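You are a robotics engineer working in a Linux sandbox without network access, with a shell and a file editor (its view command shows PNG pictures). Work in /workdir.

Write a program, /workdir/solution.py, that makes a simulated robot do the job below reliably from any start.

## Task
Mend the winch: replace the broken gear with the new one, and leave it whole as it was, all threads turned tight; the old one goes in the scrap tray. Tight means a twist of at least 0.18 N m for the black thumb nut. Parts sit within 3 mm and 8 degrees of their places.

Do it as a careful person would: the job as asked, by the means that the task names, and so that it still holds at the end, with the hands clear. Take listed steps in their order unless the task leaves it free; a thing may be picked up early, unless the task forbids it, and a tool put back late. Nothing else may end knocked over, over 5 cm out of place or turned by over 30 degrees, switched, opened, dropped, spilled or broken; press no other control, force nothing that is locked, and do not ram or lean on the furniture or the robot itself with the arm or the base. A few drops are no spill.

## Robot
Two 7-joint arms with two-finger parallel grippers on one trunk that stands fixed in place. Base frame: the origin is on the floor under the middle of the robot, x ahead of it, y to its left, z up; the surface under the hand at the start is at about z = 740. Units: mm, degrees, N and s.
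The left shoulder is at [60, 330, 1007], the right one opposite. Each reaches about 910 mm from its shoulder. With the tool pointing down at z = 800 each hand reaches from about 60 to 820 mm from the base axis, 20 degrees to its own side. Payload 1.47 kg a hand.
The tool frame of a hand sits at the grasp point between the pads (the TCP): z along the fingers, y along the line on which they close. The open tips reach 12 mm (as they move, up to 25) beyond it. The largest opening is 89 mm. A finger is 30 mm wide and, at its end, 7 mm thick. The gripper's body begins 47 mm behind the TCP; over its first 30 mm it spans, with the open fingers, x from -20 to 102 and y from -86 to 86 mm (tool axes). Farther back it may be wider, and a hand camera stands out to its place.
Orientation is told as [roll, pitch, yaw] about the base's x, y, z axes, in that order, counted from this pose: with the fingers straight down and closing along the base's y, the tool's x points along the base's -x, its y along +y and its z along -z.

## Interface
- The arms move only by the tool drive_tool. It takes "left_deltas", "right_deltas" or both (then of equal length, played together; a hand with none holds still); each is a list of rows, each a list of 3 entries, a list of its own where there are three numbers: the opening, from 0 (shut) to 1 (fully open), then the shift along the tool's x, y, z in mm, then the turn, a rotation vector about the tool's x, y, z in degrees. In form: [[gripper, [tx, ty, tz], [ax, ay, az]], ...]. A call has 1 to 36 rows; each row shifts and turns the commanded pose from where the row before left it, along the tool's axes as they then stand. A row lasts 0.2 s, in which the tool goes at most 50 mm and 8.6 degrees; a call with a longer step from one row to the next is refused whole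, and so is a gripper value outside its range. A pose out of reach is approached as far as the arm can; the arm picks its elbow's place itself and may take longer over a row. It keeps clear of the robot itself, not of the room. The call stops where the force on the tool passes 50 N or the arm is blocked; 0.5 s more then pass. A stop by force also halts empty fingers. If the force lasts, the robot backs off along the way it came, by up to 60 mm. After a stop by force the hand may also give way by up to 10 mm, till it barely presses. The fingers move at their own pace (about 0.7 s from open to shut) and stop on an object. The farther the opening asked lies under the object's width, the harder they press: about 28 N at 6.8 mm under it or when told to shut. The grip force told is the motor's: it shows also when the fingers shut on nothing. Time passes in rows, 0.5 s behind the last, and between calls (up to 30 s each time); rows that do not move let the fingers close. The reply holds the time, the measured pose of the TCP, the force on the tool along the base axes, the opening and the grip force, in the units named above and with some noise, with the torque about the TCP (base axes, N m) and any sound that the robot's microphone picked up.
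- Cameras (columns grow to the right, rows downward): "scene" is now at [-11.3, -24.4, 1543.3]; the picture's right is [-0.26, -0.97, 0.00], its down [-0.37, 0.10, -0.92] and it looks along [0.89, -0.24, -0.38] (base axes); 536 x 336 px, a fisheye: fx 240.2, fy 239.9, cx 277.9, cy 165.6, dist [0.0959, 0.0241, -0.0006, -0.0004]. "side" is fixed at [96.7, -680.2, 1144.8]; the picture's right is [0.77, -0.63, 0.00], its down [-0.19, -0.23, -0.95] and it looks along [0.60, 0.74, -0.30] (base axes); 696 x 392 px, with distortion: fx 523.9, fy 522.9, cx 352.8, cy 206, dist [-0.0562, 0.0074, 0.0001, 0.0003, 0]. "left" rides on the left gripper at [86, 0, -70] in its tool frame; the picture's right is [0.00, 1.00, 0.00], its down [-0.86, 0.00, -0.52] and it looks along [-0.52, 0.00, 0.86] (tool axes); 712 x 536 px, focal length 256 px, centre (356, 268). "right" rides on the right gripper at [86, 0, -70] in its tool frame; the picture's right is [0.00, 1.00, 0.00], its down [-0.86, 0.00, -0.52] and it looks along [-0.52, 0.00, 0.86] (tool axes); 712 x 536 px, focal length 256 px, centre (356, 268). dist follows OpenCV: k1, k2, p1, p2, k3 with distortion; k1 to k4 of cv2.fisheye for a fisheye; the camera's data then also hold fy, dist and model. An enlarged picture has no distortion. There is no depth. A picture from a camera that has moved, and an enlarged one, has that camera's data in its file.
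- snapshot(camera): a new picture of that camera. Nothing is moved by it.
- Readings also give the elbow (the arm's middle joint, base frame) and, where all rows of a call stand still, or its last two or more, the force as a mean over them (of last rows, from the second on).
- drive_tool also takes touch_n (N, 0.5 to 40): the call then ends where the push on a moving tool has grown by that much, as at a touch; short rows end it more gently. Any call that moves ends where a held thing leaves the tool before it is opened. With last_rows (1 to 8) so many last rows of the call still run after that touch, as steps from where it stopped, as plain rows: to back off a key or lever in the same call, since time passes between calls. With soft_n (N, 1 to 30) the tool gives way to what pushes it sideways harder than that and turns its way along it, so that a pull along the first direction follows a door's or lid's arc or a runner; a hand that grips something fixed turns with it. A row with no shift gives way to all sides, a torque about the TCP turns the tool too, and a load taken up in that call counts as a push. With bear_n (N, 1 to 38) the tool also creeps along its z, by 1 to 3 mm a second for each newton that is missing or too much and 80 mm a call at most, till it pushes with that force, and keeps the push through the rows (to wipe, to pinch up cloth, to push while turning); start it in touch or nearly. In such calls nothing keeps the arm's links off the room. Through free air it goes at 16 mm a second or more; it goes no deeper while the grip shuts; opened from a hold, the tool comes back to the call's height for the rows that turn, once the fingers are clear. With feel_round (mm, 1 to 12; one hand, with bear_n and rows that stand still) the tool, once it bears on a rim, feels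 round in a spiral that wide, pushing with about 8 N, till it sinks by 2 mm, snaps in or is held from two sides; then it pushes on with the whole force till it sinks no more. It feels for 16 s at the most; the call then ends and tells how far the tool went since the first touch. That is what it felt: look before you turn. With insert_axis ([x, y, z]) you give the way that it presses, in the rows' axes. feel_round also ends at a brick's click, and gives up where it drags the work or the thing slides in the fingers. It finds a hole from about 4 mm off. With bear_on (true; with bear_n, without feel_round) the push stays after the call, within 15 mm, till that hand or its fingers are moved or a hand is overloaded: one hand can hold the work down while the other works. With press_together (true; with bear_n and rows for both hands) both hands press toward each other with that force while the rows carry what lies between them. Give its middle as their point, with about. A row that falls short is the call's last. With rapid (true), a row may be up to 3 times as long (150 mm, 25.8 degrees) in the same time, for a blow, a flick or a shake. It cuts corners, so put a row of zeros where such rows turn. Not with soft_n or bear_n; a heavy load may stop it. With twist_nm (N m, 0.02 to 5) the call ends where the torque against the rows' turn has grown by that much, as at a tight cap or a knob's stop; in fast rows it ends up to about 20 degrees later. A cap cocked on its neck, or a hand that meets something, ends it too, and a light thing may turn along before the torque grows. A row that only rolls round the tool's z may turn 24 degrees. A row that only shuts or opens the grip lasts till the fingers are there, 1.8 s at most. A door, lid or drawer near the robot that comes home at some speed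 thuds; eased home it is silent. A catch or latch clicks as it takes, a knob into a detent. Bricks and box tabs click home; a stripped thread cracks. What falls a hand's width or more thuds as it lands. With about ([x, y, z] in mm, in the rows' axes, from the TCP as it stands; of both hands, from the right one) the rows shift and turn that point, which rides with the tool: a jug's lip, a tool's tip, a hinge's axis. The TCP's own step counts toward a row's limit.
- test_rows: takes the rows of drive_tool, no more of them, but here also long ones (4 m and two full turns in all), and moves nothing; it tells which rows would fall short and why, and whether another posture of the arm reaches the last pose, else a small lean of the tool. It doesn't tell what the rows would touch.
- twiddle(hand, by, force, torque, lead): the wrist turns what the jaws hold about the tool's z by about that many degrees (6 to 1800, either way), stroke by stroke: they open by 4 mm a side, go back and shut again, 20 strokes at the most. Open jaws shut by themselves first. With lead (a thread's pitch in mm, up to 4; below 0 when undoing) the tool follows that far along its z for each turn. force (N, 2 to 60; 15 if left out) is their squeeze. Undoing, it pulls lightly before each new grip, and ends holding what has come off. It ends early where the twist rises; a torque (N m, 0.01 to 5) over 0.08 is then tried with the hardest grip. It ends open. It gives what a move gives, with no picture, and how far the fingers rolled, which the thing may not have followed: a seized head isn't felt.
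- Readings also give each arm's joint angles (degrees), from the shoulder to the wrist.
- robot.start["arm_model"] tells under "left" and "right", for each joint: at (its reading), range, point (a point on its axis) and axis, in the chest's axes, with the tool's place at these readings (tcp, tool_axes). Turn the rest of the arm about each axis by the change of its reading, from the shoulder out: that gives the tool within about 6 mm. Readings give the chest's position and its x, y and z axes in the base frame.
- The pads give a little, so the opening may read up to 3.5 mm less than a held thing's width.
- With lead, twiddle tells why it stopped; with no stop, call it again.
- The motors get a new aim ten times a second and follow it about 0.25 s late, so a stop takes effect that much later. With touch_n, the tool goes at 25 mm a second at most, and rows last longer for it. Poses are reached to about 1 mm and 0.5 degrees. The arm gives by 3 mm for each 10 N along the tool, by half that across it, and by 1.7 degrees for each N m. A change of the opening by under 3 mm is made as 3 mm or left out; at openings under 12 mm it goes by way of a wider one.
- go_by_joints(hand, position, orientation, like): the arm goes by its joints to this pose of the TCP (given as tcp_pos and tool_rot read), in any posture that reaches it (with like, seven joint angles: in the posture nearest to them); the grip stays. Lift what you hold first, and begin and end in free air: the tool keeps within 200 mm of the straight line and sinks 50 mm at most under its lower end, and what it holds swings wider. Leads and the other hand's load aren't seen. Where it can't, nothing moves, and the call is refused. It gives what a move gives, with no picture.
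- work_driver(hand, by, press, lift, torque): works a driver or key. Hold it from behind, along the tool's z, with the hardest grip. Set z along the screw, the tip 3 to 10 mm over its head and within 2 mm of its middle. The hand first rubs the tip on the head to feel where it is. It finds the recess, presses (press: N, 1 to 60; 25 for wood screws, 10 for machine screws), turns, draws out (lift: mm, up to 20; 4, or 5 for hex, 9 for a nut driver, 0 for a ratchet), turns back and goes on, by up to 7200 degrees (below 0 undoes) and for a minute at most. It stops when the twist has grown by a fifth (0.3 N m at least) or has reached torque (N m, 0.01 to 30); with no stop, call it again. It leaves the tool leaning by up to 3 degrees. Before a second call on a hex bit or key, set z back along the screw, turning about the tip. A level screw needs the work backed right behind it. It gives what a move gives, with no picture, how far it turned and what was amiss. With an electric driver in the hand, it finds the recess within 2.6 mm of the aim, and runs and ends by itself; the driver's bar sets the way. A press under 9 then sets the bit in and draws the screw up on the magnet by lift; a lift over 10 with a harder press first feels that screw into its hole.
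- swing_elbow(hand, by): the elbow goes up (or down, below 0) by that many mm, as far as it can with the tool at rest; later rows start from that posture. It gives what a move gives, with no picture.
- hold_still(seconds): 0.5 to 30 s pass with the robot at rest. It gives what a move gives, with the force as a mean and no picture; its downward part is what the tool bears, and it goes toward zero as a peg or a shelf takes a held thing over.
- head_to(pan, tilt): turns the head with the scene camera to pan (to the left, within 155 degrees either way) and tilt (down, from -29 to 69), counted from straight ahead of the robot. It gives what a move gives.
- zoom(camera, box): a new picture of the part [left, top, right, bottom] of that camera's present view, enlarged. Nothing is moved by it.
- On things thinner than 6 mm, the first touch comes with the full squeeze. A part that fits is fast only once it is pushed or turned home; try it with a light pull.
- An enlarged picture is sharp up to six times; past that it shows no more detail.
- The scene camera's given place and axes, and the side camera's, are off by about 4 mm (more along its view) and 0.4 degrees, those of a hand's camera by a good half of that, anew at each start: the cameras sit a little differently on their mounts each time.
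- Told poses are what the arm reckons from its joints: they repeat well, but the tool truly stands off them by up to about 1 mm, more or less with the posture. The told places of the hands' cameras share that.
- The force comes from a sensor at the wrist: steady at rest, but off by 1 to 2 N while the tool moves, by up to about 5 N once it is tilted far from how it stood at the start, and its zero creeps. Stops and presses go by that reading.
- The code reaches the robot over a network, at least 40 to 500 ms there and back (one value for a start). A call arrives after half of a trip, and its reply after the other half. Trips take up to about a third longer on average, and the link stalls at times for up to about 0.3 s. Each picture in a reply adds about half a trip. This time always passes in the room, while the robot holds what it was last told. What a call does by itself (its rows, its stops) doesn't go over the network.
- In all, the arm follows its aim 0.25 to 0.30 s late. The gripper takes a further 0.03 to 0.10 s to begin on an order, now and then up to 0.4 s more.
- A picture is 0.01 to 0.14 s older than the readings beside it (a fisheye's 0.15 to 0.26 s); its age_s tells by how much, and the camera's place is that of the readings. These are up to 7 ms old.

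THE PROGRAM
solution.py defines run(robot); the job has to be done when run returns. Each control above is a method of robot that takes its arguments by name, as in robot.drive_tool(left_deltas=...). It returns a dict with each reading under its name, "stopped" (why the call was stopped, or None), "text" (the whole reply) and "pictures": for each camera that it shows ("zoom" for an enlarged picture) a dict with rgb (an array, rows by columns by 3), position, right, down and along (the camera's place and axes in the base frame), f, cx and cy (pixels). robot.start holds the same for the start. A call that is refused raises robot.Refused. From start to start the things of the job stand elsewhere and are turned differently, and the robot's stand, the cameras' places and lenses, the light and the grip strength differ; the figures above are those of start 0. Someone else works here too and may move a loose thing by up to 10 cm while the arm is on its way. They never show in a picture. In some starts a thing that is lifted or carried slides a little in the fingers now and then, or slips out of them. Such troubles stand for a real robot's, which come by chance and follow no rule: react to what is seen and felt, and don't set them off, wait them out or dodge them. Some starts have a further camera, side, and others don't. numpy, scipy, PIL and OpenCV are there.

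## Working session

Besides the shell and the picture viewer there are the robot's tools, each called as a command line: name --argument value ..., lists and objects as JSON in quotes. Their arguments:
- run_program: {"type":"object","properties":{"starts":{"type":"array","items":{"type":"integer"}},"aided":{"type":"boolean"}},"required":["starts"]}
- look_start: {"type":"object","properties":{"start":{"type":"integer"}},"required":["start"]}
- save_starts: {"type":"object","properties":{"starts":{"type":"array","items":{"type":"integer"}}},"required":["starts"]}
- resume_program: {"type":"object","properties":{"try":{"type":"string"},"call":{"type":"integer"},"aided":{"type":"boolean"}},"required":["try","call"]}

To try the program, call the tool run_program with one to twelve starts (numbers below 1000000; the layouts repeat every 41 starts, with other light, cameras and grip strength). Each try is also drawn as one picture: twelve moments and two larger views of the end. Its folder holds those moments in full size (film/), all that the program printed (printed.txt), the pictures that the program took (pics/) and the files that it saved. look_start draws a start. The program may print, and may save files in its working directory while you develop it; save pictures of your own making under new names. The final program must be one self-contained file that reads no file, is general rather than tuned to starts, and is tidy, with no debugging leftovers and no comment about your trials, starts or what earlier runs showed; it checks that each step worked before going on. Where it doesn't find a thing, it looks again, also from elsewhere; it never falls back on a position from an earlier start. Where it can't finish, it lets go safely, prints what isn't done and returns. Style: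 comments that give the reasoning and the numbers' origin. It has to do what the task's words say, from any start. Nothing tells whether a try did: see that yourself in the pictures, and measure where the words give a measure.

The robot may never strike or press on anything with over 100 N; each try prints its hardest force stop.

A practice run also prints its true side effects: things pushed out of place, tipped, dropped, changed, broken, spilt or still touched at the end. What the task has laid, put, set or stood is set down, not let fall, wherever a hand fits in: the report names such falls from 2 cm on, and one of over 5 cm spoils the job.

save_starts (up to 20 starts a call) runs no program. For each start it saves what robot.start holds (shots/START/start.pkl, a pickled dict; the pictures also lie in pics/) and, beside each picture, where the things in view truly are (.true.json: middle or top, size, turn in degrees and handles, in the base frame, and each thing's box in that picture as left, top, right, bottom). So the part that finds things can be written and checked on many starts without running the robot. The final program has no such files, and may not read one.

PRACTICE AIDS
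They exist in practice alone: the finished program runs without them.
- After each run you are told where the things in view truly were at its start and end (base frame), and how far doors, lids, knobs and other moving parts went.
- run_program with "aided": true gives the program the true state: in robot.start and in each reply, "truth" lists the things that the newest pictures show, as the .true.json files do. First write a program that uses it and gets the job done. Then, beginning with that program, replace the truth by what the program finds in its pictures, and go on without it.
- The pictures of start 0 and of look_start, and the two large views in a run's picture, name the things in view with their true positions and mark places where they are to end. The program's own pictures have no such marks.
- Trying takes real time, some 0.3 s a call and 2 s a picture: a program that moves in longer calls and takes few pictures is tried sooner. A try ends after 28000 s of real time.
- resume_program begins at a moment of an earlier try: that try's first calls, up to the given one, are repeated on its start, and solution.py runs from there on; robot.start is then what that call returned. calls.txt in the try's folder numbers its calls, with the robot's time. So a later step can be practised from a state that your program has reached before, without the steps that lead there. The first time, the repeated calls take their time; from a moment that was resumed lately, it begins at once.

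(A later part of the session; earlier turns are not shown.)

```bash
cd /workdir && cat src/c_vision.py src/d_hand.py
```

```text
# ------------------------------------------------------------------------------------------
# Seeing
# ------------------------------------------------------------------------------------------

# Hue and saturation, with room for colour casts and shade. The table is a greyish blue.
COLOURS = {"red": (-22, 11, 0.45, 1), "orange": (12, 34, 0.68, 1), "wood": (20, 54, 0.22, 0.75),
           "green": (80, 165, 0.33, 1), "blue": (185, 240, 0.3, 1),
           "pale": (0, 360, 0, 0.35), "black": (0, 360, 0, 0.6)}


def has_colour(rgb, colour):
    hue, saturation, _ = cv2.split(cv2.cvtColor(np.ascontiguousarray(rgb), cv2.COLOR_RGB2HSV))
    hue_from, hue_to, least, most = COLOURS[colour]
    return ((hue - hue_from) % 360 <= hue_to - hue_from) & (least <= saturation) & (saturation <= most)


def is_border(inner, outer, colour):
    """Whether a step from the inner to the outer pixels can be the rim of a thing this colour."""
    if colour == "black":
        differs = inner.max(2) < 0.75 * outer.max(2)
    elif colour == "pale":
        differs = inner.min(2) > 1.25 * outer.min(2)
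    else:
        differs = ~has_colour(outer, colour)
    return has_colour(inner, colour) & differs


def sample(image, pixels, beyond=0):
    return cv2.remap(image, pixels.astype(np.float32), None, cv2.INTER_LINEAR,
                     borderMode=cv2.BORDER_CONSTANT, borderValue=beyond)


class View:
    """A picture of a hand camera, with the camera's pose and what the gripper hides."""

    def __init__(self, picture, mount, opening):
        self.rgb = cv2.GaussianBlur(picture["rgb"].astype(np.float32), (0, 0), 0.7)
        self.focal = picture["f"]
        self.centre = np.array([picture["cx"], picture["cy"]]) - 0.5  # as an array index
        told = np.eye(4)
        told[:3] = np.column_stack([picture[key] for key in ("right", "down", "along", "position")])
        self.tool = told @ inv(TOLD_MOUNT)  # steadier than the reading of the TCP
        self.camera = self.tool @ mount
        self.hidden = self.cover(gripper(opening, margin=1.0), inv(mount))

    def pixels(self, points):
        """Where points in the camera's frame show."""
        return self.centre + self.focal * points[..., :2] / np.maximum(points[..., 2:], 1)

    def on_level(self, pixels, height):
        """Where the rays through these pixels meet the level at this height."""
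        rays = np.column_stack([(pixels - self.centre) / self.focal, np.ones(len(pixels))])
        rays = rays @ self.camera[:3, :3].T
        eye = self.camera[:3, 3]
        return eye + rays * (height - eye[2]) / np.minimum(rays[:, 2:], -0.05)

    def cover(self, prisms, M):
        """The mask of prisms whose pose in the camera's frame is M."""
        mask = np.zeros(self.rgb.shape[:2], np.uint8)
        for outline, *levels in prisms:
            corners = [np.column_stack([outline, np.full(len(outline), z)]) for z in levels]
            a, b = np.int32(np.round(16 * self.pixels(apply(M, corners))))
            for face in (a, b, *np.stack([a, np.roll(a, 1, 0), np.roll(b, 1, 0), b], 1)):
                cv2.fillPoly(mask, [face], 1, shift=4)
        return mask

    def ignore(self, shape, T):
        self.hidden |= self.cover(shape.prisms, inv(self.camera) @ T)

    def outline(self, shape, M):
        """The shape's points on its visible outline, with their pixels and outward normals."""
        sight = shape.points - inv(M)[:3, 3]
        rim = ((sight * shape.faces_a).sum(1) > 0) != ((sight * shape.faces_b).sum(1) > 0)
        normals = np.cross(sight, shape.runs)
        normals *= np.sign((normals * (shape.faces_a + shape.faces_b)).sum(1))[:, None]
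        normals = (normals @ M[:3, :3].T)[rim, :2]
        normals /= norm(normals, axis=1)[:, None] + 1e-9
        seen = apply(M, shape.points[rim])
        pixels = self.pixels(seen)
        keep = (seen[:, 2] > 20) & (sample(self.hidden, pixels[None], 1)[0] == 0)
        keep &= sample(self.cover(shape.prisms, M), (pixels + 2 * normals)[None])[0] == 0
        return shape.points[rim][keep], pixels[keep], normals[keep]

    def match(self, shape, M, reach):
        """Seeks the picture's edge across the outline, within reach pixels.

        Gives the points that found one, where, their normals, and how many sought one.
        """
        points, pixels, normals = self.outline(shape, M)
        if len(points) == 0:
            return points, pixels, normals, 0
        steps = np.arange(-np.ceil(reach) - 3, np.ceil(reach) + 3.1, 0.5)
        lines = pixels[:, None] + steps[:, None] * normals[:, None]
        rgb, free = sample(self.rgb, lines), sample(self.hidden, lines, 1) == 0
        # Colours are judged 2 px to either side of the edge, clear of its blur.
        border = is_border(rgb[:, 1:-9], rgb[:, 9:-1], shape.colour)
        slope = norm(rgb[:, 5:-3] - rgb[:, 3:-5], axis=2)
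        before, here, after = slope[:, :-2], slope[:, 1:-1], slope[:, 2:]
        offsets = steps[5:-5]
        merit = here * (border & (here >= before) & (here >= after) & free[:, 5:-5])
        best = np.arange(len(points)), (merit / (1 + 2 * (offsets / reach) ** 2)).argmax(1)
        bend = np.maximum(2 * here[best] - before[best] - after[best], 1e-6)
        offset = offsets[best[1]] + 0.25 * (after[best] - before[best]) / bend
        hit = merit[best] > 0
        return points[hit], (pixels + offset[:, None] * normals)[hit], normals[hit], len(points)

    def patches(self, shape, level):
        """Patches of the shape's colour and about its size, as (middle, long axis, length)."""
        if shape.colour == "black":  # how dark black looks depends on the light: try several
            masks = [self.rgb.max(2) < limit for limit in 14 * 1.25 ** np.arange(9)]
        else:
            masks = [has_colour(self.rgb, shape.colour)]
        found = []
        for mask in masks:
            mask = cv2.morphologyEx(np.uint8(mask) & ~self.hidden, cv2.MORPH_OPEN, np.ones((3, 3)))
            for contour in cv2.findContours(mask, cv2.RETR_EXTERNAL, cv2.CHAIN_APPROX_NONE)[0]:
                rim = self.on_level(contour[:, 0], level)[:, :2]
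                middle, sides, angle = cv2.minAreaRect(np.float32(rim))
                fills = cv2.contourArea(np.float32(rim)) / shape.size[:2].prod()
                fresh = all(norm(np.subtract(middle, other[0][:2])) > 6 for other in found)
                if 0.2 < fills < 2.5 and max(sides) < 2 * shape.size.max() and fresh:
                    found.append((np.array([*middle, level]),
                                  angle + 90 * (sides[1] > sides[0]), max(sides)))
        return found


def adjust(pairs, place, spread, reaches):
    """Fits outlines to pictures; gives the unknowns and the share of outline that matches.

    pairs are (view, shape), and place(x) gives each shape's pose in its camera's frame for the
    unknowns x. spread says how far each may plausibly lie from zero (0 fixes it). Edges are
    sought within each of the reaches (mm) in turn.
    """
    spread = np.asarray(spread, float)
    x, free = np.zeros(len(spread)), np.flatnonzero(spread)
    stiffness = spread[free] ** -2

    def misses(x):
        return np.concatenate([
            ((view.pixels(apply(M, points)) - edges) * normals).sum(1) / tolerance
            for (view, _), M, (points, edges, normals, _, tolerance) in zip(pairs, place(x), matches)])

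    for reach in reaches:
        matches = []
        for (view, shape), M in zip(pairs, place(x)):
            span = max(2.0, reach * view.focal / max(norm(apply(M, shape.middle)), 80))
            matches.append((*view.match(shape, M, span), max(0.6, span / 4)))
        miss = misses(x)
        slopes = np.column_stack([(misses(x + 0.01 * e) - miss) / 0.01 for e in np.eye(len(x))[free]])
        step = np.zeros(len(free))
        for softness in (1, 1, 2, 2, 2, 2):  # reweighted, so that wrong edges lose their say
            weights = 0.3 / (1 + (miss + slopes @ step) ** 2) ** softness
            step = -np.linalg.solve(slopes.T @ (weights[:, None] * slopes) + np.diag(stiffness),
                                    slopes.T @ (weights * miss) + stiffness * x[free])
        x[free] += step
    # A few points match anywhere, so an outline counts as at least 30 of them.
    return x, (np.abs(misses(x)) < 2).sum() / max(30, sum(match[3] for match in matches))


def fit(shape, guess, views, spread, reaches=(8, 4, 2, 1)):
    """The share of matching outline and the pose near the guess; spread is as for nudged."""
    eyes = [inv(view.camera) for view in views]
    x, share = adjust([(view, shape) for view in views],
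                      lambda x: [eye @ nudged(guess, x) for eye in eyes], spread, reaches)
    return share, nudged(guess, x)


def best_fit(shape, guesses, views, spread, reaches=(8, 4, 2, 1)):
    """The best fit from any of the guesses; for a gear each is tried at three tooth phases."""
    phases = 120 / shape.teeth * np.arange(3) if shape.teeth else [0]
    fits = [fit(shape, guess @ spin(phase), views, spread, reaches)
            for guess in guesses for phase in phases]
    return max(fits, key=first, default=(0.0, None))


def guesses_from(views, shape, bottom):
    """Upright poses of the shape, with its foot at this height, that its patches suggest."""
    guesses = []
    for view in views:
        for middle, axis, length in view.patches(shape, bottom + shape.middle[2]):
            # Where a long thing is partly hidden, either end of the patch may be its end.
            missing = shape.size[1] - length
            for shift in ([-missing / 2, missing / 2] if missing > 25 else [0]):
                guesses.append(pose(middle) @ spin(axis - 90) @ pose((0, shift, 0) - shape.middle))
    return guesses


def hole_end(views, T):
    """T or the plate end for end, whichever has the stud's hole where the plate isn't red."""
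    def redness(T):
        pixels = [view.pixels(apply(inv(view.camera) @ T, [[(0, 0, 6)]])) for view in views]
        return sum(sample(view.rgb, at)[0, 0] @ (1, -1, 0) for view, at in zip(views, pixels))

    return min(T, T @ pose(2 * PLATE.middle * (0, 1, 0)) @ spin(180), key=redness)


# ------------------------------------------------------------------------------------------
# One arm
# ------------------------------------------------------------------------------------------

OPEN = 89.0
FULL_REACH = 648.0  # of the stretched arm, as Hand.reach measures it

# "Wind" is the tool's turn about the vertical, counted outwards from the line to the shoulder.
# The last joint has its stop near wind 0; under 25 the elbow swings out to make up for that.
LEAST_WIND, EASY_WIND, MOST_WIND = 25.0, 40.0, 330.0
STROKE = 240.0  # the turn that the nut is given in one grip


class Mishap(Exception):
    """A step didn't go as it should; the text says what was seen or felt."""


class Hand:
    def __init__(self, robot, name):
        self.robot, self.name, self.reading = robot, name, robot.start
        self.side = 1 if name == "left" else -1
        self.shoulder = np.array([60, 330 * self.side, 1007])
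        self.stroke = (EASY_WIND + STROKE, EASY_WIND)[::self.side]  # clockwise, from above
        self.mount, self.opening = TOLD_MOUNT, OPEN
        self.tool = self.measured()  # carried on by the rows, and set right by each picture
        self.held = self.hold = None  # the part in the fingers, and the tool's pose in its frame

    @property
    def width(self):
        return self.reading[f"{self.name}_grip_width"]

    def measured(self):
        T = pose(self.reading[f"{self.name}_tcp_pos"])
        angles = self.reading[f"{self.name}_tool_rot"]
        T[:3, :3] = Rotation.from_euler("xyz", angles, degrees=True).as_matrix()
        return T @ DOWN

    def bearing(self, T):
        return heading(T[:3, 3] - self.shoulder)

    def wind(self, T):
        return (self.side * (heading(T[:3, 1]) - 90 - self.bearing(T)) + 15) % 360 - 15

    def upright(self, position, wind=EASY_WIND):
        return placed(spin(self.bearing(pose(position)) + self.side * wind) @ DOWN, position)

    def reach(self, T):
        """From the shoulder to the wrist, which is 247 behind the TCP and 76 off its axis."""
        x, y, z = apply(inv(T), self.shoulder)
        return np.hypot(np.hypot(x, y) - 76, z + 247)

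    def within_reach(self, T):
        inwards = spin(self.bearing(T))[:3, 0] * -5
        for _ in range(100):
            if self.reach(T) > FULL_REACH - 12:
                T = pose(inwards) @ T
        return T

    def view(self, picture):
        return View(picture, self.mount, self.width)

    def look(self, enlarged):
        """A picture, and if asked an enlarged one of the fingertips and what lies under them."""
        picture = self.robot.snapshot(camera=self.name)["pictures"][self.name]
        views = [self.view(picture)]
        if enlarged:
            frame = np.tile(views[0].centre, 2) + picture["f"] * np.array([-0.52, -0.38, 0.52, 0.4])
            reply = self.robot.zoom(camera=self.name, box=frame.round().astype(int).tolist())
            views.append(self.view(reply["pictures"]["zoom"]))
        self.tool = views[0].tool
        return views

    def line(self, A, B, step):
        """Poses from A to B, a row apart. The wrist turns the way that avoids its stop."""
        yaw = self.side * (self.wind(B) - self.wind(A)) + self.bearing(B) - self.bearing(A)
        shift, rest = B[:3, 3] - A[:3, 3], turn_between(spin(yaw) @ A, B)
        count = 1 + int(max(norm(shift) / step, (abs(yaw) + norm(rest)) / 8))
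        return [placed(spin(s * yaw) @ A @ pose(turn=s * rest), A[:3, 3] + s * shift)
                for s in np.arange(1, count + 1) / count]

    def follow(self, aims, **options):
        """Drives through these poses, one a row; gives why it stopped early, if it did."""
        rows = [[self.opening / OPEN, apply(inv(A), B[:3, 3]).round(4).tolist(),
                 turn_between(A, B).round(4).tolist()] for A, B in zip([self.tool] + aims, aims)]
        for at in range(0, len(rows), 36):
            deltas = {f"{self.name}_deltas": rows[at:at + 36]}
            self.reading = self.robot.drive_tool(**deltas, **options)
            if self.reading["stopped"]:
                break
        stopped, measured = self.reading["stopped"], self.measured()
        if stopped and "touch_n" in options and "row's line" in stopped:
            way = change_between(self.tool, aims[-1])  # a touch leaves the aim on its line
            gone = change_between(self.tool, measured)[:3] @ way[:3] / (way[:3] @ way[:3] + 1e-9)
            self.tool = nudged(self.tool, np.clip(gone, 0, 1) * way)
        elif stopped or "bear_n" in options or norm((measured - aims[-1])[:3, 3]) > 3:
            self.tool = measured
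        else:
            self.tool = aims[-1]  # better than the reading, which has some noise
        if self.held and self.width < self.held.width - 5:
            part, self.held = self.held, None
            raise Mishap(f"the {part.name} has left the fingers")
        return stopped

    def travel(self, *targets):
        """Goes through free air, gently if it carries something, and comes to rest."""
        aims = [self.tool]
        for T in targets:
            aims += self.line(aims[-1], T, 20 if self.held else 35)
        stopped = self.follow(aims[1:] + aims[-1:])
        if stopped:
            raise Mishap(f"the {self.name} arm was stopped: {stopped}")

    def raise_elbow(self):
        """An elbow that has drifted sideways shortens the reach and comes near the wall."""
        upper_arm = self.reading[f"{self.name}_elbow"] - self.shoulder
        if abs(upper_arm @ spin(self.bearing(self.tool))[:3, 1]) > 60:
            self.reading = self.robot.swing_elbow(hand=self.name, by=200)

    def feel(self, target, force=8.0, step=4.0):
        """Goes straight towards the target; tells whether it touched something first."""
        aims = self.line(self.tool, target, step)
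        return bool(self.follow(aims + 2 * aims[-1:], touch_n=force))

    def feel_for_hole(self):
        """Bears down lightly and lets the tool spiral till what it holds sinks."""
        down = -UP @ self.tool[:3, :3]
        self.follow([self.tool], bear_n=6, feel_round=4, insert_axis=down.tolist())

    def grip(self, opening):
        self.opening = opening
        self.follow([self.tool])

    def roll(self, wind, lead=0.0, **options):
        """Rolls the upright tool to this wind, along a right-hand thread of this pitch."""
        angle = self.side * (self.wind(self.tool) - wind)  # clockwise, seen from above
        half = 1 + int(abs(angle) / 47.9)
        aims = [self.tool @ spin(angle * row / half / 2) for row in range(2 * half + 1)]
        # Only a pure roll may be that quick, so the whole lead comes in one row, halfway.
        later = [raised(T, -lead * angle / 360) for T in aims[half:]]
        return self.follow(aims[1:half + 1] + later, **options)

    def tighten(self, torque):
        """Turns on in short strokes and lets go; tells whether the twist rose to the torque."""
        self.reading = self.robot.twiddle(hand=self.name, by=200, lead=THREAD_PITCH, torque=torque)
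        self.tool, self.opening = self.measured(), self.width
        return "rose to the torque asked for" in self.reading["text"]
```

```bash
cd /workdir && cat src/e_bench.py
```

```text
# ------------------------------------------------------------------------------------------
# What stands where on the table, and how a hand gets at it
# ------------------------------------------------------------------------------------------

# The share of an outline that has to match for a thing to count as found, and as still being
# where it is expected, though neighbours may hide it in part. Wrong fits match about a quarter.
GOOD_SHARE, FAIR_SHARE = 0.55, 0.38
HIGH_CARRY, LOW_CARRY = STUD_TOP + 14, 42.0  # a carried foot clears the stud, or the tray's rim
INFEASIBLE = 100.0


class Bench:
    def __init__(self):
        self.winch = None
        self.mesh = 0.0  # the turn at which a gear's teeth fall between its neighbours'
        self.where = {}  # the last known poses of the parts, the tray and the leaflet

    def seat(self, part):
        return raised(self.winch, part.seat)

    def on_stud(self, T):
        return norm((T - self.winch)[:2, 3]) < 2.5 and tilt(T) < 4

    def is_near(self, T):
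        """Whether T is in the winch's part of the table; the next table has red and green things."""
        return norm((T - self.winch)[:2, 3]) < 520

    def in_winch(self, part, T):
        """Whether the part's middle would lie inside the winch's posts or motor."""
        return FITTINGS.distance(apply(inv(self.winch) @ T, [part.middle])) < 3

    def obstacles(self, but=None):
        fixed = [(BOARD, self.winch), (FITTINGS, self.winch),
                 (DRUM, self.winch @ DRUM_PLACE), (PINION, self.winch @ PINION_PLACE)]
        return fixed + [(TRAY_WALLS if shape is TRAY else shape, T)
                        for shape, T in self.where.items() if shape is not but]

    def gaps(self, points, but=None):
        return np.array([shape.distance(apply(inv(T), points)) for shape, T in self.obstacles(but)])

    # Seeing

    def see_winch(self, views):
        """The arm's errors change with its posture, so the board is placed anew from each."""
        share, T = fit(BOARD, self.winch, views[:1], (1, 1, 0.5, 0, 0, 0.3), (4, 2, 1))
        if share > GOOD_SHARE:
            self.winch = T

    def see_leaflet(self, views):
        """The leaflet stands behind the winch. It is in the way, and it shows the parts too."""
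        guesses = [pose(self.winch[:3, 3] + (x, y, 0), (0, 0, yaw)) @ LEAFLET_LEAN
                   for x, y, yaw in grid((110, 190), (-130, 0, 130), (-10, 10))]
        share, T = best_fit(LEAFLET, guesses, views, (80, 120, 0, 0, 0, 15), (80, 60, 40, 20, 10, 5))
        if share > 0.4:
            self.where[LEAFLET] = T

    def mask(self, views):
        if LEAFLET in self.where:
            for view in views:
                view.ignore(LEAFLET, self.where[LEAFLET])
        return views

    def see_on_table(self, shape, views):
        """Seeks the shape on the free table, anywhere in the views; tells whether it is there."""
        guesses = guesses_from(views, shape, TABLE)
        guesses += [self.where[shape]] if shape in self.where else []
        fits = [best_fit(shape, [T], views, (20, 20, 0, 0, 0, 20), (25, 12, 8, 8)) for T in guesses]
        for share, T in sorted(fits, key=first, reverse=True):
            free = BOARD.distance(apply(inv(self.winch) @ T, shape.points) * (1, 1, 0)) > 0
            if share > GOOD_SHARE and free and self.is_near(T):
                self.where[shape] = T
                return True
        return False

    def see_again(self, part, views):
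        """Places a part exactly, near its last known pose. What bears it fixes its height."""
        T, spread = self.where[part], (5, 5, 0, 0, 0, 10)
        if self.on_stud(T):
            T = placed(T, (*self.winch[:2, 3], T[2, 3]))
            spread = (0, 0, 3, 0, 0, 0) if part is NUT else (0.5, 0.5, 3, 0.5, 0.5, 5)
        share, T = best_fit(part, [T], views, spread)
        if share < FAIR_SHARE:
            raise Mishap(f"the {part.name} isn't where it was")
        self.where[part] = T

    def see_anywhere(self, part, views):
        """Seeks a part that may have fallen, in two views; tells whether it is there."""
        flat, leaning = [], []
        for level in (0, TRAY_FLOOR, BOARD_TOP, GEAR_SEAT, PLATE_SEAT, STUD_TOP):
            guesses = [T for T in guesses_from(views, part, TABLE + level) if self.is_near(T)]
            for T in guesses:
                if level <= BOARD_TOP:
                    flat.append(best_fit(part, [T], views, (10, 10, 0, 0, 0, 10), (12, 8, 4, 2, 1)))
                if level != TRAY_FLOOR:
                    leaning.append(best_fit(part, [T], views, (10,) * 6, (16, 12, 8, 4, 2, 1)))
        # The winch's own black parts can look like the nut.
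        flat, leaning = ([(share, T) for share, T in fits if not self.in_winch(part, T)]
                         for fits in (flat, leaning))
        levels = {part.seat, max(part.seat, STUD_LEDGE), min(part.seat + 8, THREAD_START)}
        flat.append(best_fit(part, [raised(self.winch, z) for z in levels], views, (0, 0, 3, 0, 0, 5)))
        # Lying flat is likelier than leaning, which has more freedom to fit, so it gets a bonus.
        share, T = max([(share + 0.05, T) for share, T in flat] + leaning, key=first)
        found = share > GOOD_SHARE + 0.2 * (part is NUT)
        if found:
            self.where[part] = hole_end(views, T) if part is PLATE else T
        return found

    def see_mesh(self, views):
        """A neighbour that turns by a tooth lets the gear turn back by one; both have a vote."""
        vote = 0j
        for wheel, place, gap_side in ((DRUM, DRUM_PLACE, 90), (PINION, PINION_PLACE, -90)):
            share, T = best_fit(wheel, [self.winch @ place], views, (0.3, 0.3, 0.3, 0, 0, 8), (3, 2, 1))
            teeth = (turn_between(self.winch, T)[2] - gap_side) * wheel.teeth / 360
            vote -= share * np.exp(-2j * np.pi * teeth)  # a tooth of the gear goes to a gap
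        self.mesh = np.angle(vote, deg=True) / NEW_GEAR.teeth

    # Planning

    def free_spot(self, part):
        """A pose on the table in front of the winch, near it but with 70 mm of room all round."""
        def cost(T):
            room = self.gaps(apply(T, part.points[::5]), but=part).min()
            return norm((T - self.winch)[:2, 3]) + 5 * max(0, 70 - room)

        sideways = range(-160, 161, 40) if part is PLATE else (-190, -150, 150, 190)
        spots = grid((-180, -230, -280), sideways, (0,))  # the middle is left to the plate
        return min((placed(self.winch, (*self.winch[:2, 3], TABLE) + spot) for spot in spots), key=cost)

    def goals(self, part, place):
        if place == "table":
            return part.turned(self.free_spot(part))
        if place == "tray":
            return part.turned(raised(self.where[TRAY], TRAY_FLOOR))
        if part is NUT:
            return part.turned(raised(self.winch, THREAD_START))
        turns = self.mesh + 360 / part.teeth * np.arange(part.teeth) if part.teeth else [0]
        return [self.seat(part) @ spin(turn) for turn in turns]

    def is_at(self, part, place):
        T = self.where[part]
        if place == "table":
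            room = BOARD.distance(apply(inv(self.winch) @ T, part.points))
            return room > 20 and abs(T[2, 3] - TABLE) < 2 and tilt(T) < 3
        if place == "tray":
            return (np.abs(apply(inv(self.where[TRAY]) @ T, part.middle)) < (40, 50, 30)).all()
        off = change_between(self.goals(part, place)[0], T)
        return self.on_stud(T) and off[2] < 2 and (part.round or abs(off[5]) < 2)

    def lifted(self, part, T):
        """The part's pose T, raised to the height at which it is carried there."""
        middle = apply(inv(self.winch) @ T, [part.middle]) * (1, 1, 0)
        carry = HIGH_CARRY if BOARD.distance(middle) < part.size[1] / 2 + 30 else LOW_CARRY
        foot = min(T[2, 3], apply(T, part.points)[:, 2].min())
        return raised(T, max(0, TABLE + carry - foot))

    def way(self, A, B):
        """Long moves go along a lane in front of the board, clear of leaflet and gears."""
        if self.winch is None or norm((A - B)[:2, 3]) < 60:
            return [B]
        lane = self.winch[0, 3] - 115, np.inf, np.inf
        return [placed(T, np.minimum(T[:3, 3], lane)) for T in (A, B)] + [B]

    def cost(self, hand, part, T, hold):
        """How awkward it is to hold the part at T: stretched, wound up, leaning or cramped."""
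        tool = T @ hold
        wind, reach = hand.wind(tool), hand.reach(tool)
        if reach > FULL_REACH or not LEAST_WIND < wind < MOST_WIND:
            return np.inf
        reach = max(reach, hand.reach(self.lifted(part, T) @ hold))
        points = apply(tool, hand_points(part.opening))
        gaps = np.append(self.gaps(points, but=part), points[:, 2].min() - TABLE)
        return (reach / 200 + max(0, reach - 625) / 4 + 30 * max(0, reach - FULL_REACH)
                + max((EASY_WIND - wind) / 10, (wind - EASY_WIND) / 60) + tilt(tool @ DOWN) / 6
                + np.maximum(0, 12 - gaps).sum() / 3 + 50 * max(0, 0.5 - gaps.min()))

    def easiest(self, hand, part, poses, hold):
        return min(((self.cost(hand, part, T, hold), T) for T in poses), key=first)

    def plan(self, hands, part, place):
        """The easiest (hand, the tool's pose at the part) for taking it to the place, or None."""
        starts, goals = part.turned(self.where[part]), self.goals(part, place)
        leans = (0, 6, -6, 12, -12, 18, 24, -24) if part.round else (0, 8, -8)
        if part is NUT and (place == "winch" or self.on_stud(starts[0])):
            leans = (0,)  # it is turned by rolling the tool
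        plans = []
        for hand in hands:
            for hold in part.holds(leans):
                cost, start = self.easiest(hand, part, starts, hold)
                if cost < INFEASIBLE:
                    cost += self.easiest(hand, part, goals, hold)[0]
                    cost += abs(hold[1, 3] - part.middle[1]) / 10  # it hangs best by its middle
                    plans.append((cost, hand, start @ hold))
        cost, *plan = min(plans, key=first, default=(np.inf,))
        return plan if cost < INFEASIBLE else None

    def lookout(self, hand, point, wind):
        """A pose from which the hand's camera sees this point of the table, clear of everything."""
        T = hand.within_reach(hand.upright((point[0], point[1], TABLE + 160), wind))
        while self.gaps(apply(T, hand_points(OPEN))).min() < 35:
            T = pose((-20, 0, 0)) @ T
        return T
```

```bash
cd /workdir && cat src/f_job.py; cat dev/proxy.py dev/build.sh
```

```text
# ------------------------------------------------------------------------------------------
# The job
# ------------------------------------------------------------------------------------------

ATTEMPTS = 8  # at one step
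HOVER = 80.0  # an open hand looks at a part from this far over its grip
STROKE_LEAD = THREAD_PITCH * STROKE / 360


class DeadEnd(Exception):
    """Trying again won't help."""


class Job:
    def __init__(self, robot):
        self.robot, self.bench = robot, Bench()
        self.hands = [Hand(robot, "left"), Hand(robot, "right")]
        self.hand = self.hands[0]  # the one at work
        self.parked = set()

    # Getting about

    def park(self, hand):
        """High up at its own side; nearer to the shoulder the elbow would swing out."""
        if hand not in self.parked:
            hand.travel(*self.bench.way(hand.tool, hand.upright((480, 350 * hand.side, 1130))))
            self.parked.add(hand)

    def go(self, hand, target):
        """Takes a hand that is clear of the work to the target, with the other out of the way."""
        for other in self.hands:
            if other is not hand:
                self.park(other)
        self.hand = hand
        self.parked.discard(hand)
        hand.raise_elbow()
        hand.travel(*self.bench.way(hand.tool, target))
        hand.raise_elbow()

    def withdraw(self, hand):
        """Straight up till the open fingers are off the part, then on to where the camera sees it."""
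        hand.feel(raised(hand.tool, 25), force=20)
        hand.travel(hand.within_reach(raised(hand.tool, HOVER - 25)))

    def look(self, enlarged=True):
        views = self.bench.mask(self.hand.look(enlarged))
        if norm((self.hand.tool - self.bench.winch)[:2, 3]) < 100:
            self.bench.see_winch(views)
        return views

    # Finding things

    def overviews(self):
        """Pictures of the whole table: those of the start, then others from high up."""
        for hand in self.hands:
            yield hand.view(self.robot.start["pictures"][hand.name])
        for hand in self.hands:
            for x, y in ((520, 60), (480, 330), (360, 120)):
                self.go(hand, hand.upright((x, y * hand.side, 1070)))
                yield hand.look(enlarged=False)[0]

    def calibrate(self, hand):
        """Finds how the camera truly sits on the hand, from the winch seen at three winds.

        An error of the mount turns with the wrist while the winch stays, which tells them apart.
        """
        bench, views = self.bench, []
        for wind in (EASY_WIND, 95, 150):
            self.go(hand, bench.lookout(hand, apply(bench.winch, BOARD.middle) - (30, 0, 0), wind))
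            views += hand.look(enlarged=False)
        pairs = [(view, shape) for view in views for shape in (BOARD, PLATE)]

        def place(x):
            mount, winch = nudged(TOLD_MOUNT, x[:6]), nudged(bench.winch, x[6:])
            return [inv(view.tool @ mount) @ raised(winch, PLATE_SEAT * (shape is PLATE))
                    for view, shape in pairs]

        # The mount's spread is the one that the robot's description gives.
        x, share = adjust(pairs, place, (3, 3, 3, 0.3, 0.3, 0.3, 10, 10, 0, 0, 0, 3), (15, 8, 4, 2, 1, 1))
        if share > GOOD_SHARE:
            hand.mount, winch = nudged(TOLD_MOUNT, x[:6]), nudged(bench.winch, x[6:])
            bench.winch = raised(hole_end(views, raised(winch, PLATE_SEAT)), -PLATE_SEAT)
        return share > GOOD_SHARE

    def survey(self):
        bench = self.bench
        for view in self.overviews():
            guesses = [raised(T, -PLATE_SEAT) for T in guesses_from([view], PLATE, TABLE + PLATE_SEAT)]
            share, winch = best_fit(BOARD, guesses, [view], (30, 30, 0, 0, 0, 10), (30, 15, 8, 4, 2))
            if share > 0.45:  # less than later on, since the camera isn't calibrated yet
                bench.winch = winch
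                if all(self.calibrate(hand) for hand in self.hands):
                    break
        else:
            raise DeadEnd("the winch wasn't found")
        views = [hand.view(self.robot.start["pictures"][hand.name]) for hand in self.hands]
        bench.see_leaflet(views)
        bench.mask(views)
        bench.where.update({part: bench.seat(part) for part in (OLD_GEAR, PLATE, NUT)})
        for shape in (TRAY, NEW_GEAR):
            if not bench.see_on_table(shape, views):
                self.search(shape, bench.winch[:3, 3])

    def search(self, shape, point):
        """Looks for the tray or a part, first round the point, then all over the table."""
        bench = self.bench
        others = bench.winch[:3, 3] + grid((-220, -40, 120), (-340, -170, 0, 170, 340), (0,))
        for point in [point, *sorted(others, key=lambda other: norm((other - point)[:2]))]:
            hand = min(self.hands, key=lambda hand: norm(point - hand.shoulder) - 60 * (hand is self.hand))
            views = []
            for wind in (EASY_WIND, 110):
                self.go(hand, bench.lookout(hand, point, wind))
                views += self.look(enlarged=False)
            if (bench.see_on_table if shape is TRAY else bench.see_anywhere)(shape, views):
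                return
        raise DeadEnd(f"the {'scrap tray' if shape is TRAY else shape.name} wasn't found")

    def see_tray(self, views):
        if not self.bench.see_on_table(TRAY, views[:1]):
            raise Mishap("the scrap tray isn't where it was")

    # Taking a part

    def approach(self, hand, part, grasp):
        """Brings the open fingers round the part, and makes sure that it is still there."""
        bench = self.bench
        hold = inv(bench.where[part]) @ grasp

        def aim_anew():
            bench.see_again(part, self.look())
            T = bench.where[part]
            # A round part is gripped at the planned wind, however its teeth are found to stand.
            return (T @ spin(turn_between(T @ hold, grasp) @ hold[2, :3]) if part.round else T) @ hold

        hand.grip(part.opening)
        self.go(hand, hand.within_reach(raised(grasp, HOVER)))
        grasp = aim_anew()
        hand.travel(raised(grasp, 25))
        if hand.feel(grasp):
            raise Mishap(f"the fingers met something on their way to the {part.name}")
        grasp = aim_anew()
        if norm((grasp - hand.tool)[:3, 3]) > 3 or hand.feel(grasp):
            raise Mishap(f"the {part.name} isn't between the fingers")

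    def close(self, hand, part):
        hand.grip(0)
        if not -4 < hand.width - part.width < 2:  # the pads give by up to 3.5 mm
            raise Mishap(f"the fingers closed to {hand.width:.0f} mm, not on the {part.name}")

    def carry(self, hand, place):
        """Lifts the held part and takes it over the place."""
        bench, part, start = self.bench, hand.held, hand.tool
        if hand.feel(bench.lifted(part, start @ inv(hand.hold)) @ hand.hold, force=12):
            hand.feel(start)
            hand.held = None
            raise Mishap(f"the {part.name} doesn't come away")
        goal = bench.easiest(hand, part, bench.goals(part, place), hand.hold)[1]
        self.go(hand, bench.lifted(part, goal) @ hand.hold)

    # Putting it somewhere

    def line_up(self, hand, place):
        """Looks at the part in the fingers, where it may have slid, and at the place.

        Gives the part's pose at the place that takes the least turn.
        """
        bench, part, views = self.bench, hand.held, self.look()
        # Between black fingers so little of the nut's outline shows that only its height is told.
        spread = (0.3, 0.3, 3, 0, 0, 0) if part is NUT else (3,) * 6
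        share, T = best_fit(part, [hand.tool @ inv(hand.hold)], views, spread)
        if share > FAIR_SHARE:
            hand.hold = inv(T) @ hand.tool
        elif place != "table":
            raise Mishap(f"the {part.name} can't be made out in the fingers")
        if place == "tray":
            self.see_tray(views)
        elif place == "winch" and part.teeth:
            bench.see_mesh(views)
        goal = min(bench.goals(part, place), key=lambda T: norm(turn_between(hand.tool, T @ hand.hold)))
        if place != "table" and bench.cost(hand, part, goal, hand.hold) > INFEASIBLE:
            raise Mishap(f"the {part.name} sits askew in the fingers")
        return goal

    def lower(self, hand, goal):
        """Lowers the held part till it touches; gives how far it then is over the goal."""
        height = (goal @ hand.hold)[2, 3]
        for step in (2.5, 1.0):  # the arm may back off from the first touch by a row's length
            hand.feel(raised(hand.tool, height - 4 - hand.tool[2, 3]), force=4, step=step)
            gap = hand.measured()[2, 3] - height
            if gap < 1.5:
                break
        return gap

    def release(self, hand, goal):
        part, hand.held = hand.held, None
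        self.bench.where[part] = goal
        hand.grip(part.opening)
        self.withdraw(hand)

    def set_down(self, hand, place):
        self.carry(hand, place)
        goal = self.line_up(hand, place)
        self.go(hand, self.bench.lifted(hand.held, goal) @ hand.hold)
        touched = hand.feel(raised(goal, 10) @ hand.hold, force=4)
        if (touched or self.lower(hand, goal) > 6) and place == "tray":
            raise Mishap(f"the {hand.held.name} touched before it was in the tray")
        self.release(hand, goal)

    def put_on(self, hand):
        """Slips the held part over the stud, down to its seat; the nut, into its thread."""
        part = hand.held
        for _ in range(3):
            self.carry(hand, "winch")
            if part is NUT:  # once the thread has taken, the nut may only be turned in
                hand.roll(hand.stroke[0])
            # Both corrections are made on the way down, so that no joint has to reverse.
            for height in (STUD_TOP + 6, STUD_TOP + 2):
                goal = self.line_up(hand, "winch")
                hand.feel(raised(goal, TABLE + height - goal[2, 3]) @ hand.hold, force=4)
            if self.sink(hand, goal) and (part is not NUT or self.start_thread(hand)):
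                self.release(hand, goal)
                return
        raise Mishap(f"the {part.name} doesn't go onto the stud")

    def sink(self, hand, goal):
        """Lowers the held part to the goal, and works it past whatever stops it early."""
        part, seated = hand.held, 2.0
        # Teeth stop a gear 8 mm over its seat, the pins stop the plate 9 mm over it. Whatever
        # stops a part higher up is the top of the stud or the ledge on its shaft.
        on_shaft = seated if part is NUT else 12.0
        gap = self.lower(hand, goal)
        for _ in range(2):
            if gap > on_shaft:
                hand.feel_for_hole()
                gap = self.lower(hand, goal)
        play = 2.5 if part.teeth else 0.4  # the turn that teeth or pins allow for
        for steps in (1, -2, 3, -4, 5, -6):
            if seated < gap <= on_shaft:
                hand.feel(raised(hand.tool, 1), force=12)
                hand.feel(self.bench.winch @ spin(steps * play) @ inv(self.bench.winch) @ hand.tool)
                gap = self.lower(hand, goal)
        return gap <= seated

    # The nut

    def comes_away(self, hand):
        """Pulls lightly at what the fingers hold, and goes back if it is fast."""
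        start = hand.tool
        if not hand.feel(raised(start, 5), force=3, step=1):
            return True
        hand.travel(start)
        return False

    def unscrew(self, hand):
        end, begin = hand.stroke
        to_go = TABLE + THREAD_START - self.bench.where[NUT][2, 3]
        while to_go > -3:
            hand.grip(NUT.opening)
            hand.roll(begin)
            self.close(hand, NUT)
            hand.roll(end, THREAD_PITCH)
            to_go -= STROKE_LEAD
            if to_go < 1.5 and self.comes_away(hand):
                return
        raise Mishap("the thumb nut hasn't come off")

    def start_thread(self, hand):
        """Turns the nut in under a light push; tells whether its thread has taken."""
        hand.travel(raised(hand.tool, -1))
        hand.roll(hand.stroke[1], THREAD_PITCH)
        return not self.comes_away(hand)

    def screw_tight(self):
        bench = self.bench
        if not bench.on_stud(bench.where[NUT]):
            self.bring(NUT, "winch")
        hand, grasp = self.plan(NUT, "winch")
        self.approach(hand, NUT, grasp)
        begin, end = hand.stroke
        to_go = bench.where[NUT][2, 3] - TABLE - NUT_SEAT
        stopped = False
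        while to_go > -1.5 and not stopped:
            hand.roll(begin)
            self.close(hand, NUT)
            stopped = hand.roll(end, THREAD_PITCH, twist_nm=0.12)
            hand.grip(NUT.opening)
            to_go -= STROKE_LEAD
        hand.roll(np.mean(hand.stroke))
        # 0.18 N m is asked for. The pads slip at about 0.45, and sooner if the grip is weak.
        tight = hand.tighten(0.3) or hand.tighten(0.24)
        hand.grip(NUT.opening)
        self.withdraw(hand)
        bench.where[NUT] = bench.seat(NUT)
        views = self.look()
        for part in (NUT, PLATE):
            bench.see_again(part, views)
            if abs(bench.where[part][2, 3] - bench.seat(part)[2, 3]) > 2:
                raise Mishap(f"the {part.name} isn't down on its seat")
        return tight

    # The steps

    def plan(self, part, place):
        plan = self.bench.plan(self.hands, part, place)
        if plan is None:
            raise Mishap(f"no hand can get at the {part.name}")
        return plan

    def move(self, part, place):
        """Takes the part to the place, and looks at it there."""
        bench = self.bench
        # A part that lies awkwardly goes to the free table first, where any grip will do.
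        plan = bench.plan(self.hands, part, place)
        if plan is None:
            plan, place = self.plan(part, "table"), "table"
        hand, grasp = plan
        self.approach(hand, part, grasp)
        hand.hold = inv(bench.where[part]) @ hand.tool
        if part is NUT and bench.on_stud(bench.where[NUT]):
            self.unscrew(hand)
        else:
            self.close(hand, part)
        hand.held = part
        del bench.where[part]
        if place == "winch":
            self.put_on(hand)
        else:
            self.set_down(hand, place)
        views = self.look()
        if place == "tray":
            self.see_tray(views)
        bench.see_again(part, views)

    def let_go(self):
        """Lays down what the working hand still holds, and takes it clear of the work."""
        hand = self.hand
        if hand.held:
            self.set_down(hand, "table")
        else:
            hand.grip(hand.opening or min(hand.width + 12, OPEN))
            self.withdraw(hand)

    def persist(self, part, attempt):
        """Makes attempts till one says that it is done. After a mishap the part is sought anew."""
        lost = False
        for _ in range(ATTEMPTS):
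            try:
                if lost:
                    self.let_go()
                    # A part without a known place has fallen from the hand.
                    self.search(part, self.bench.where.get(part, self.hand.tool)[:3, 3])
                    if part is OLD_GEAR:
                        self.search(TRAY, self.bench.where[TRAY][:3, 3])
                    lost = False
                if attempt():
                    return
            except Mishap as mishap:
                print(f"Trying again: {mishap}.")
                lost = True
        raise DeadEnd(f"{ATTEMPTS} attempts with the {part.name} have failed")

    def bring(self, part, place):
        def attempt():
            if not self.bench.is_at(part, place):
                self.move(part, place)
            return self.bench.is_at(part, place)

        self.persist(part, attempt)

    def steps(self):
        return [("find the winch, the new gear and the scrap tray", self.survey),
                ("take the thumb nut off", lambda: self.bring(NUT, "table")),
                ("take the bridge plate off", lambda: self.bring(PLATE, "table")),
                ("put the broken gear in the scrap tray", lambda: self.bring(OLD_GEAR, "tray")),
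                ("fit the new gear", lambda: self.bring(NEW_GEAR, "winch")),
                ("put the bridge plate back", lambda: self.bring(PLATE, "winch")),
                ("put the thumb nut back", lambda: self.bring(NUT, "winch")),
                ("turn the thumb nut tight", lambda: self.persist(NUT, self.screw_tight)),
                ("take the hands clear", lambda: self.park(self.hand))]


def run(robot):
    job = Job(robot)
    to_do = job.steps()
    try:
        while to_do:
            to_do[0][1]()
            print(f"Done: {to_do.pop(0)[0]}.")
    except (DeadEnd, Mishap, robot.Refused) as trouble:
        print(f"Giving up: {trouble}. Not done: {'; '.join(name for name, _ in to_do)}.")
        try:
            job.let_go()
            job.park(job.hand)
        except (Mishap, robot.Refused) as trouble:
            print(f"The hand isn't clear of the work: {trouble}.")


# ======================= DEV ONLY =======================
import time as _time, pickle as _pickle, traceback as _tb, sys as _sys
np.set_printoptions(precision=2, suppress=True, linewidth=220)
_log = None; _truth = {}; _t = [0.0]; _ncall = [0]
def LOG(*a):
    print('%6.1f' % _t[0], *a, file=_log); _log.flush()
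def _p(T):
    return 'None' if T is None else '%s yaw %.1f tilt %.1f' % (T[:3, 3], heading(T[:3, 0]), tilt(T))
class _Proxy:
    def __init__(s, r): s._r = r; s.start = r.start; s.Refused = r.Refused
    def __getattr__(s, name):
        def call(**k):
            o = getattr(s._r, name)(**k); _ncall[0] += 1
            _t[0] = o.get('time_s', _t[0])
            for t in o.get('truth', []): _truth[t['name']] = t
            o.pop('truth', None)
            if name in ('snapshot', 'zoom'):
                LOG('   #%d' % _ncall[0], name, k.get('camera')); return o
            h = k.get('hand') or ('left' if 'left_deltas' in k else 'right')
            opts = {a: (np.round(b, 2).tolist() if isinstance(b, list) else b) for a, b in k.items() if 'deltas' not in a and a != 'hand'}
            extra = [l[:110].replace("the force on the tool changed by as much as was asked", 'TOUCH') for l in o['text'].split('\n') if not l.startswith(('left', 'right', 'chest', 'head', 'time_s', 'stops so'))]
            LOG('   #%d' % _ncall[0], h[0], name[:5], len(k.get(h + '_deltas', [])), opts or '', o[h + '_tcp_pos'], o[h + '_tool_rot'], 'F', o[h + '_ft_force'], 'Tz', o[h + '_ft_torque'][2], 'w', o[h + '_grip_width'], 'q7', o[h + '_joint angles'][6], 'el', np.round(o[h + '_elbow']).astype(int).tolist(), extra or '')
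            return o
        return call
_NAMES = {NUT: 'black thumb nut', PLATE: 'red bridge plate', OLD_GEAR: 'broken gear', NEW_GEAR: 'new gear', TRAY: 'scrap tray', DRUM: 'winch drum', PINION: 'motor pinion', BOARD: 'board', LEAFLET: 'leaflet'}
def _tr(shape):
    t = _truth.get(_NAMES.get(shape)); return '' if t is None else 'TRUE %s yaw %s tilt %s z %s' % (t.get('centre'), t['yaw'], t.get('tilt'), t.get('foot_top_z'))
_best_fit, _fit, _depth = best_fit, fit, [0]
def best_fit(shape, guesses, views, spread, reaches=(8, 4, 2, 1)):
    _depth[0] += 1; r = _best_fit(shape, guesses, views, spread, reaches); _depth[0] -= 1
    if _sys._getframe(1).f_code.co_name != 'see_on_table' or r[0] > 0.45:
        LOG('  FIT', _sys._getframe(1).f_code.co_name, _NAMES[shape], 'n', len(guesses), 'share %.2f' % r[0], _p(r[1]), '' if len(guesses) != 1 else 'moved %s' % change_between(guesses[0], r[1]), _tr(shape))
    return r
def fit(shape, guess, views, spread, reaches=(8, 4, 2, 1)):
    r = _fit(shape, guess, views, spread, reaches)
    if not _depth[0]: LOG('  FIT', _NAMES[shape], 'share %.2f' % r[0], _p(r[1]))
    return r
def _trace(cls, name):
    f = getattr(cls, name)
    def g(self, *a, **k):
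        show = lambda x: getattr(x, 'name', None) or (_p(x) if isinstance(x, np.ndarray) and x.shape == (4, 4) else _NAMES.get(x) if isinstance(x, Shape) else x if isinstance(x, (str, float, int, bool, np.floating, np.bool_, np.ndarray)) else [show(y) for y in x] if isinstance(x, (list, tuple)) and len(x) < 4 else '.')
        LOG('>', name, *map(show, a)); t0 = _time.process_time()
        try: r = f(self, *a, **k)
        except Exception as e:
            if not getattr(e, '_seen', 0): LOG('!!!', name, repr(e)); e._seen = 1
            raise
        if r is not None: LOG('<', name, show(r), 'cpu %.1f' % (_time.process_time() - t0))
        if name == 'calibrate': LOG('   mount', change_between(TOLD_MOUNT, a[0].mount), 'winch', _p(self.bench.winch))
        if name == 'see_mesh': LOG('   mesh %.2f' % self.mesh)
        return r
    setattr(cls, name, g)
for _n in 'calibrate search approach carry line_up lower release set_down put_on sink comes_away unscrew start_thread screw_tight move let_go park'.split():
    if hasattr(Job, _n): _trace(Job, _n)
for _n in 'plan see_anywhere see_mesh see_on_table'.split(): _trace(Bench, _n)
_run = run
def run(robot):
    global _log
    _log = open('log.txt', 'w')
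    for t in robot.start.get('truth', []): _truth[t['name']] = t
    try: _run(_Proxy(robot))
    except Exception:
        _tb.print_exc(file=_log); _tb.print_exc(file=_sys.stdout)
    LOG('END'); print('robot time', _t[0]); _log.close()
#!/bin/bash
# build.sh [final|dev] [extra file]
cd /workdir
cat src/*.py > dev/vis.py
if [ "$1" = final ]; then cp dev/vis.py solution.py; else cat dev/vis.py dev/proxy.py $2 > solution.py; fi
python3 -c "import ast;ast.parse(open('solution.py').read())" && wc -l solution.py
```

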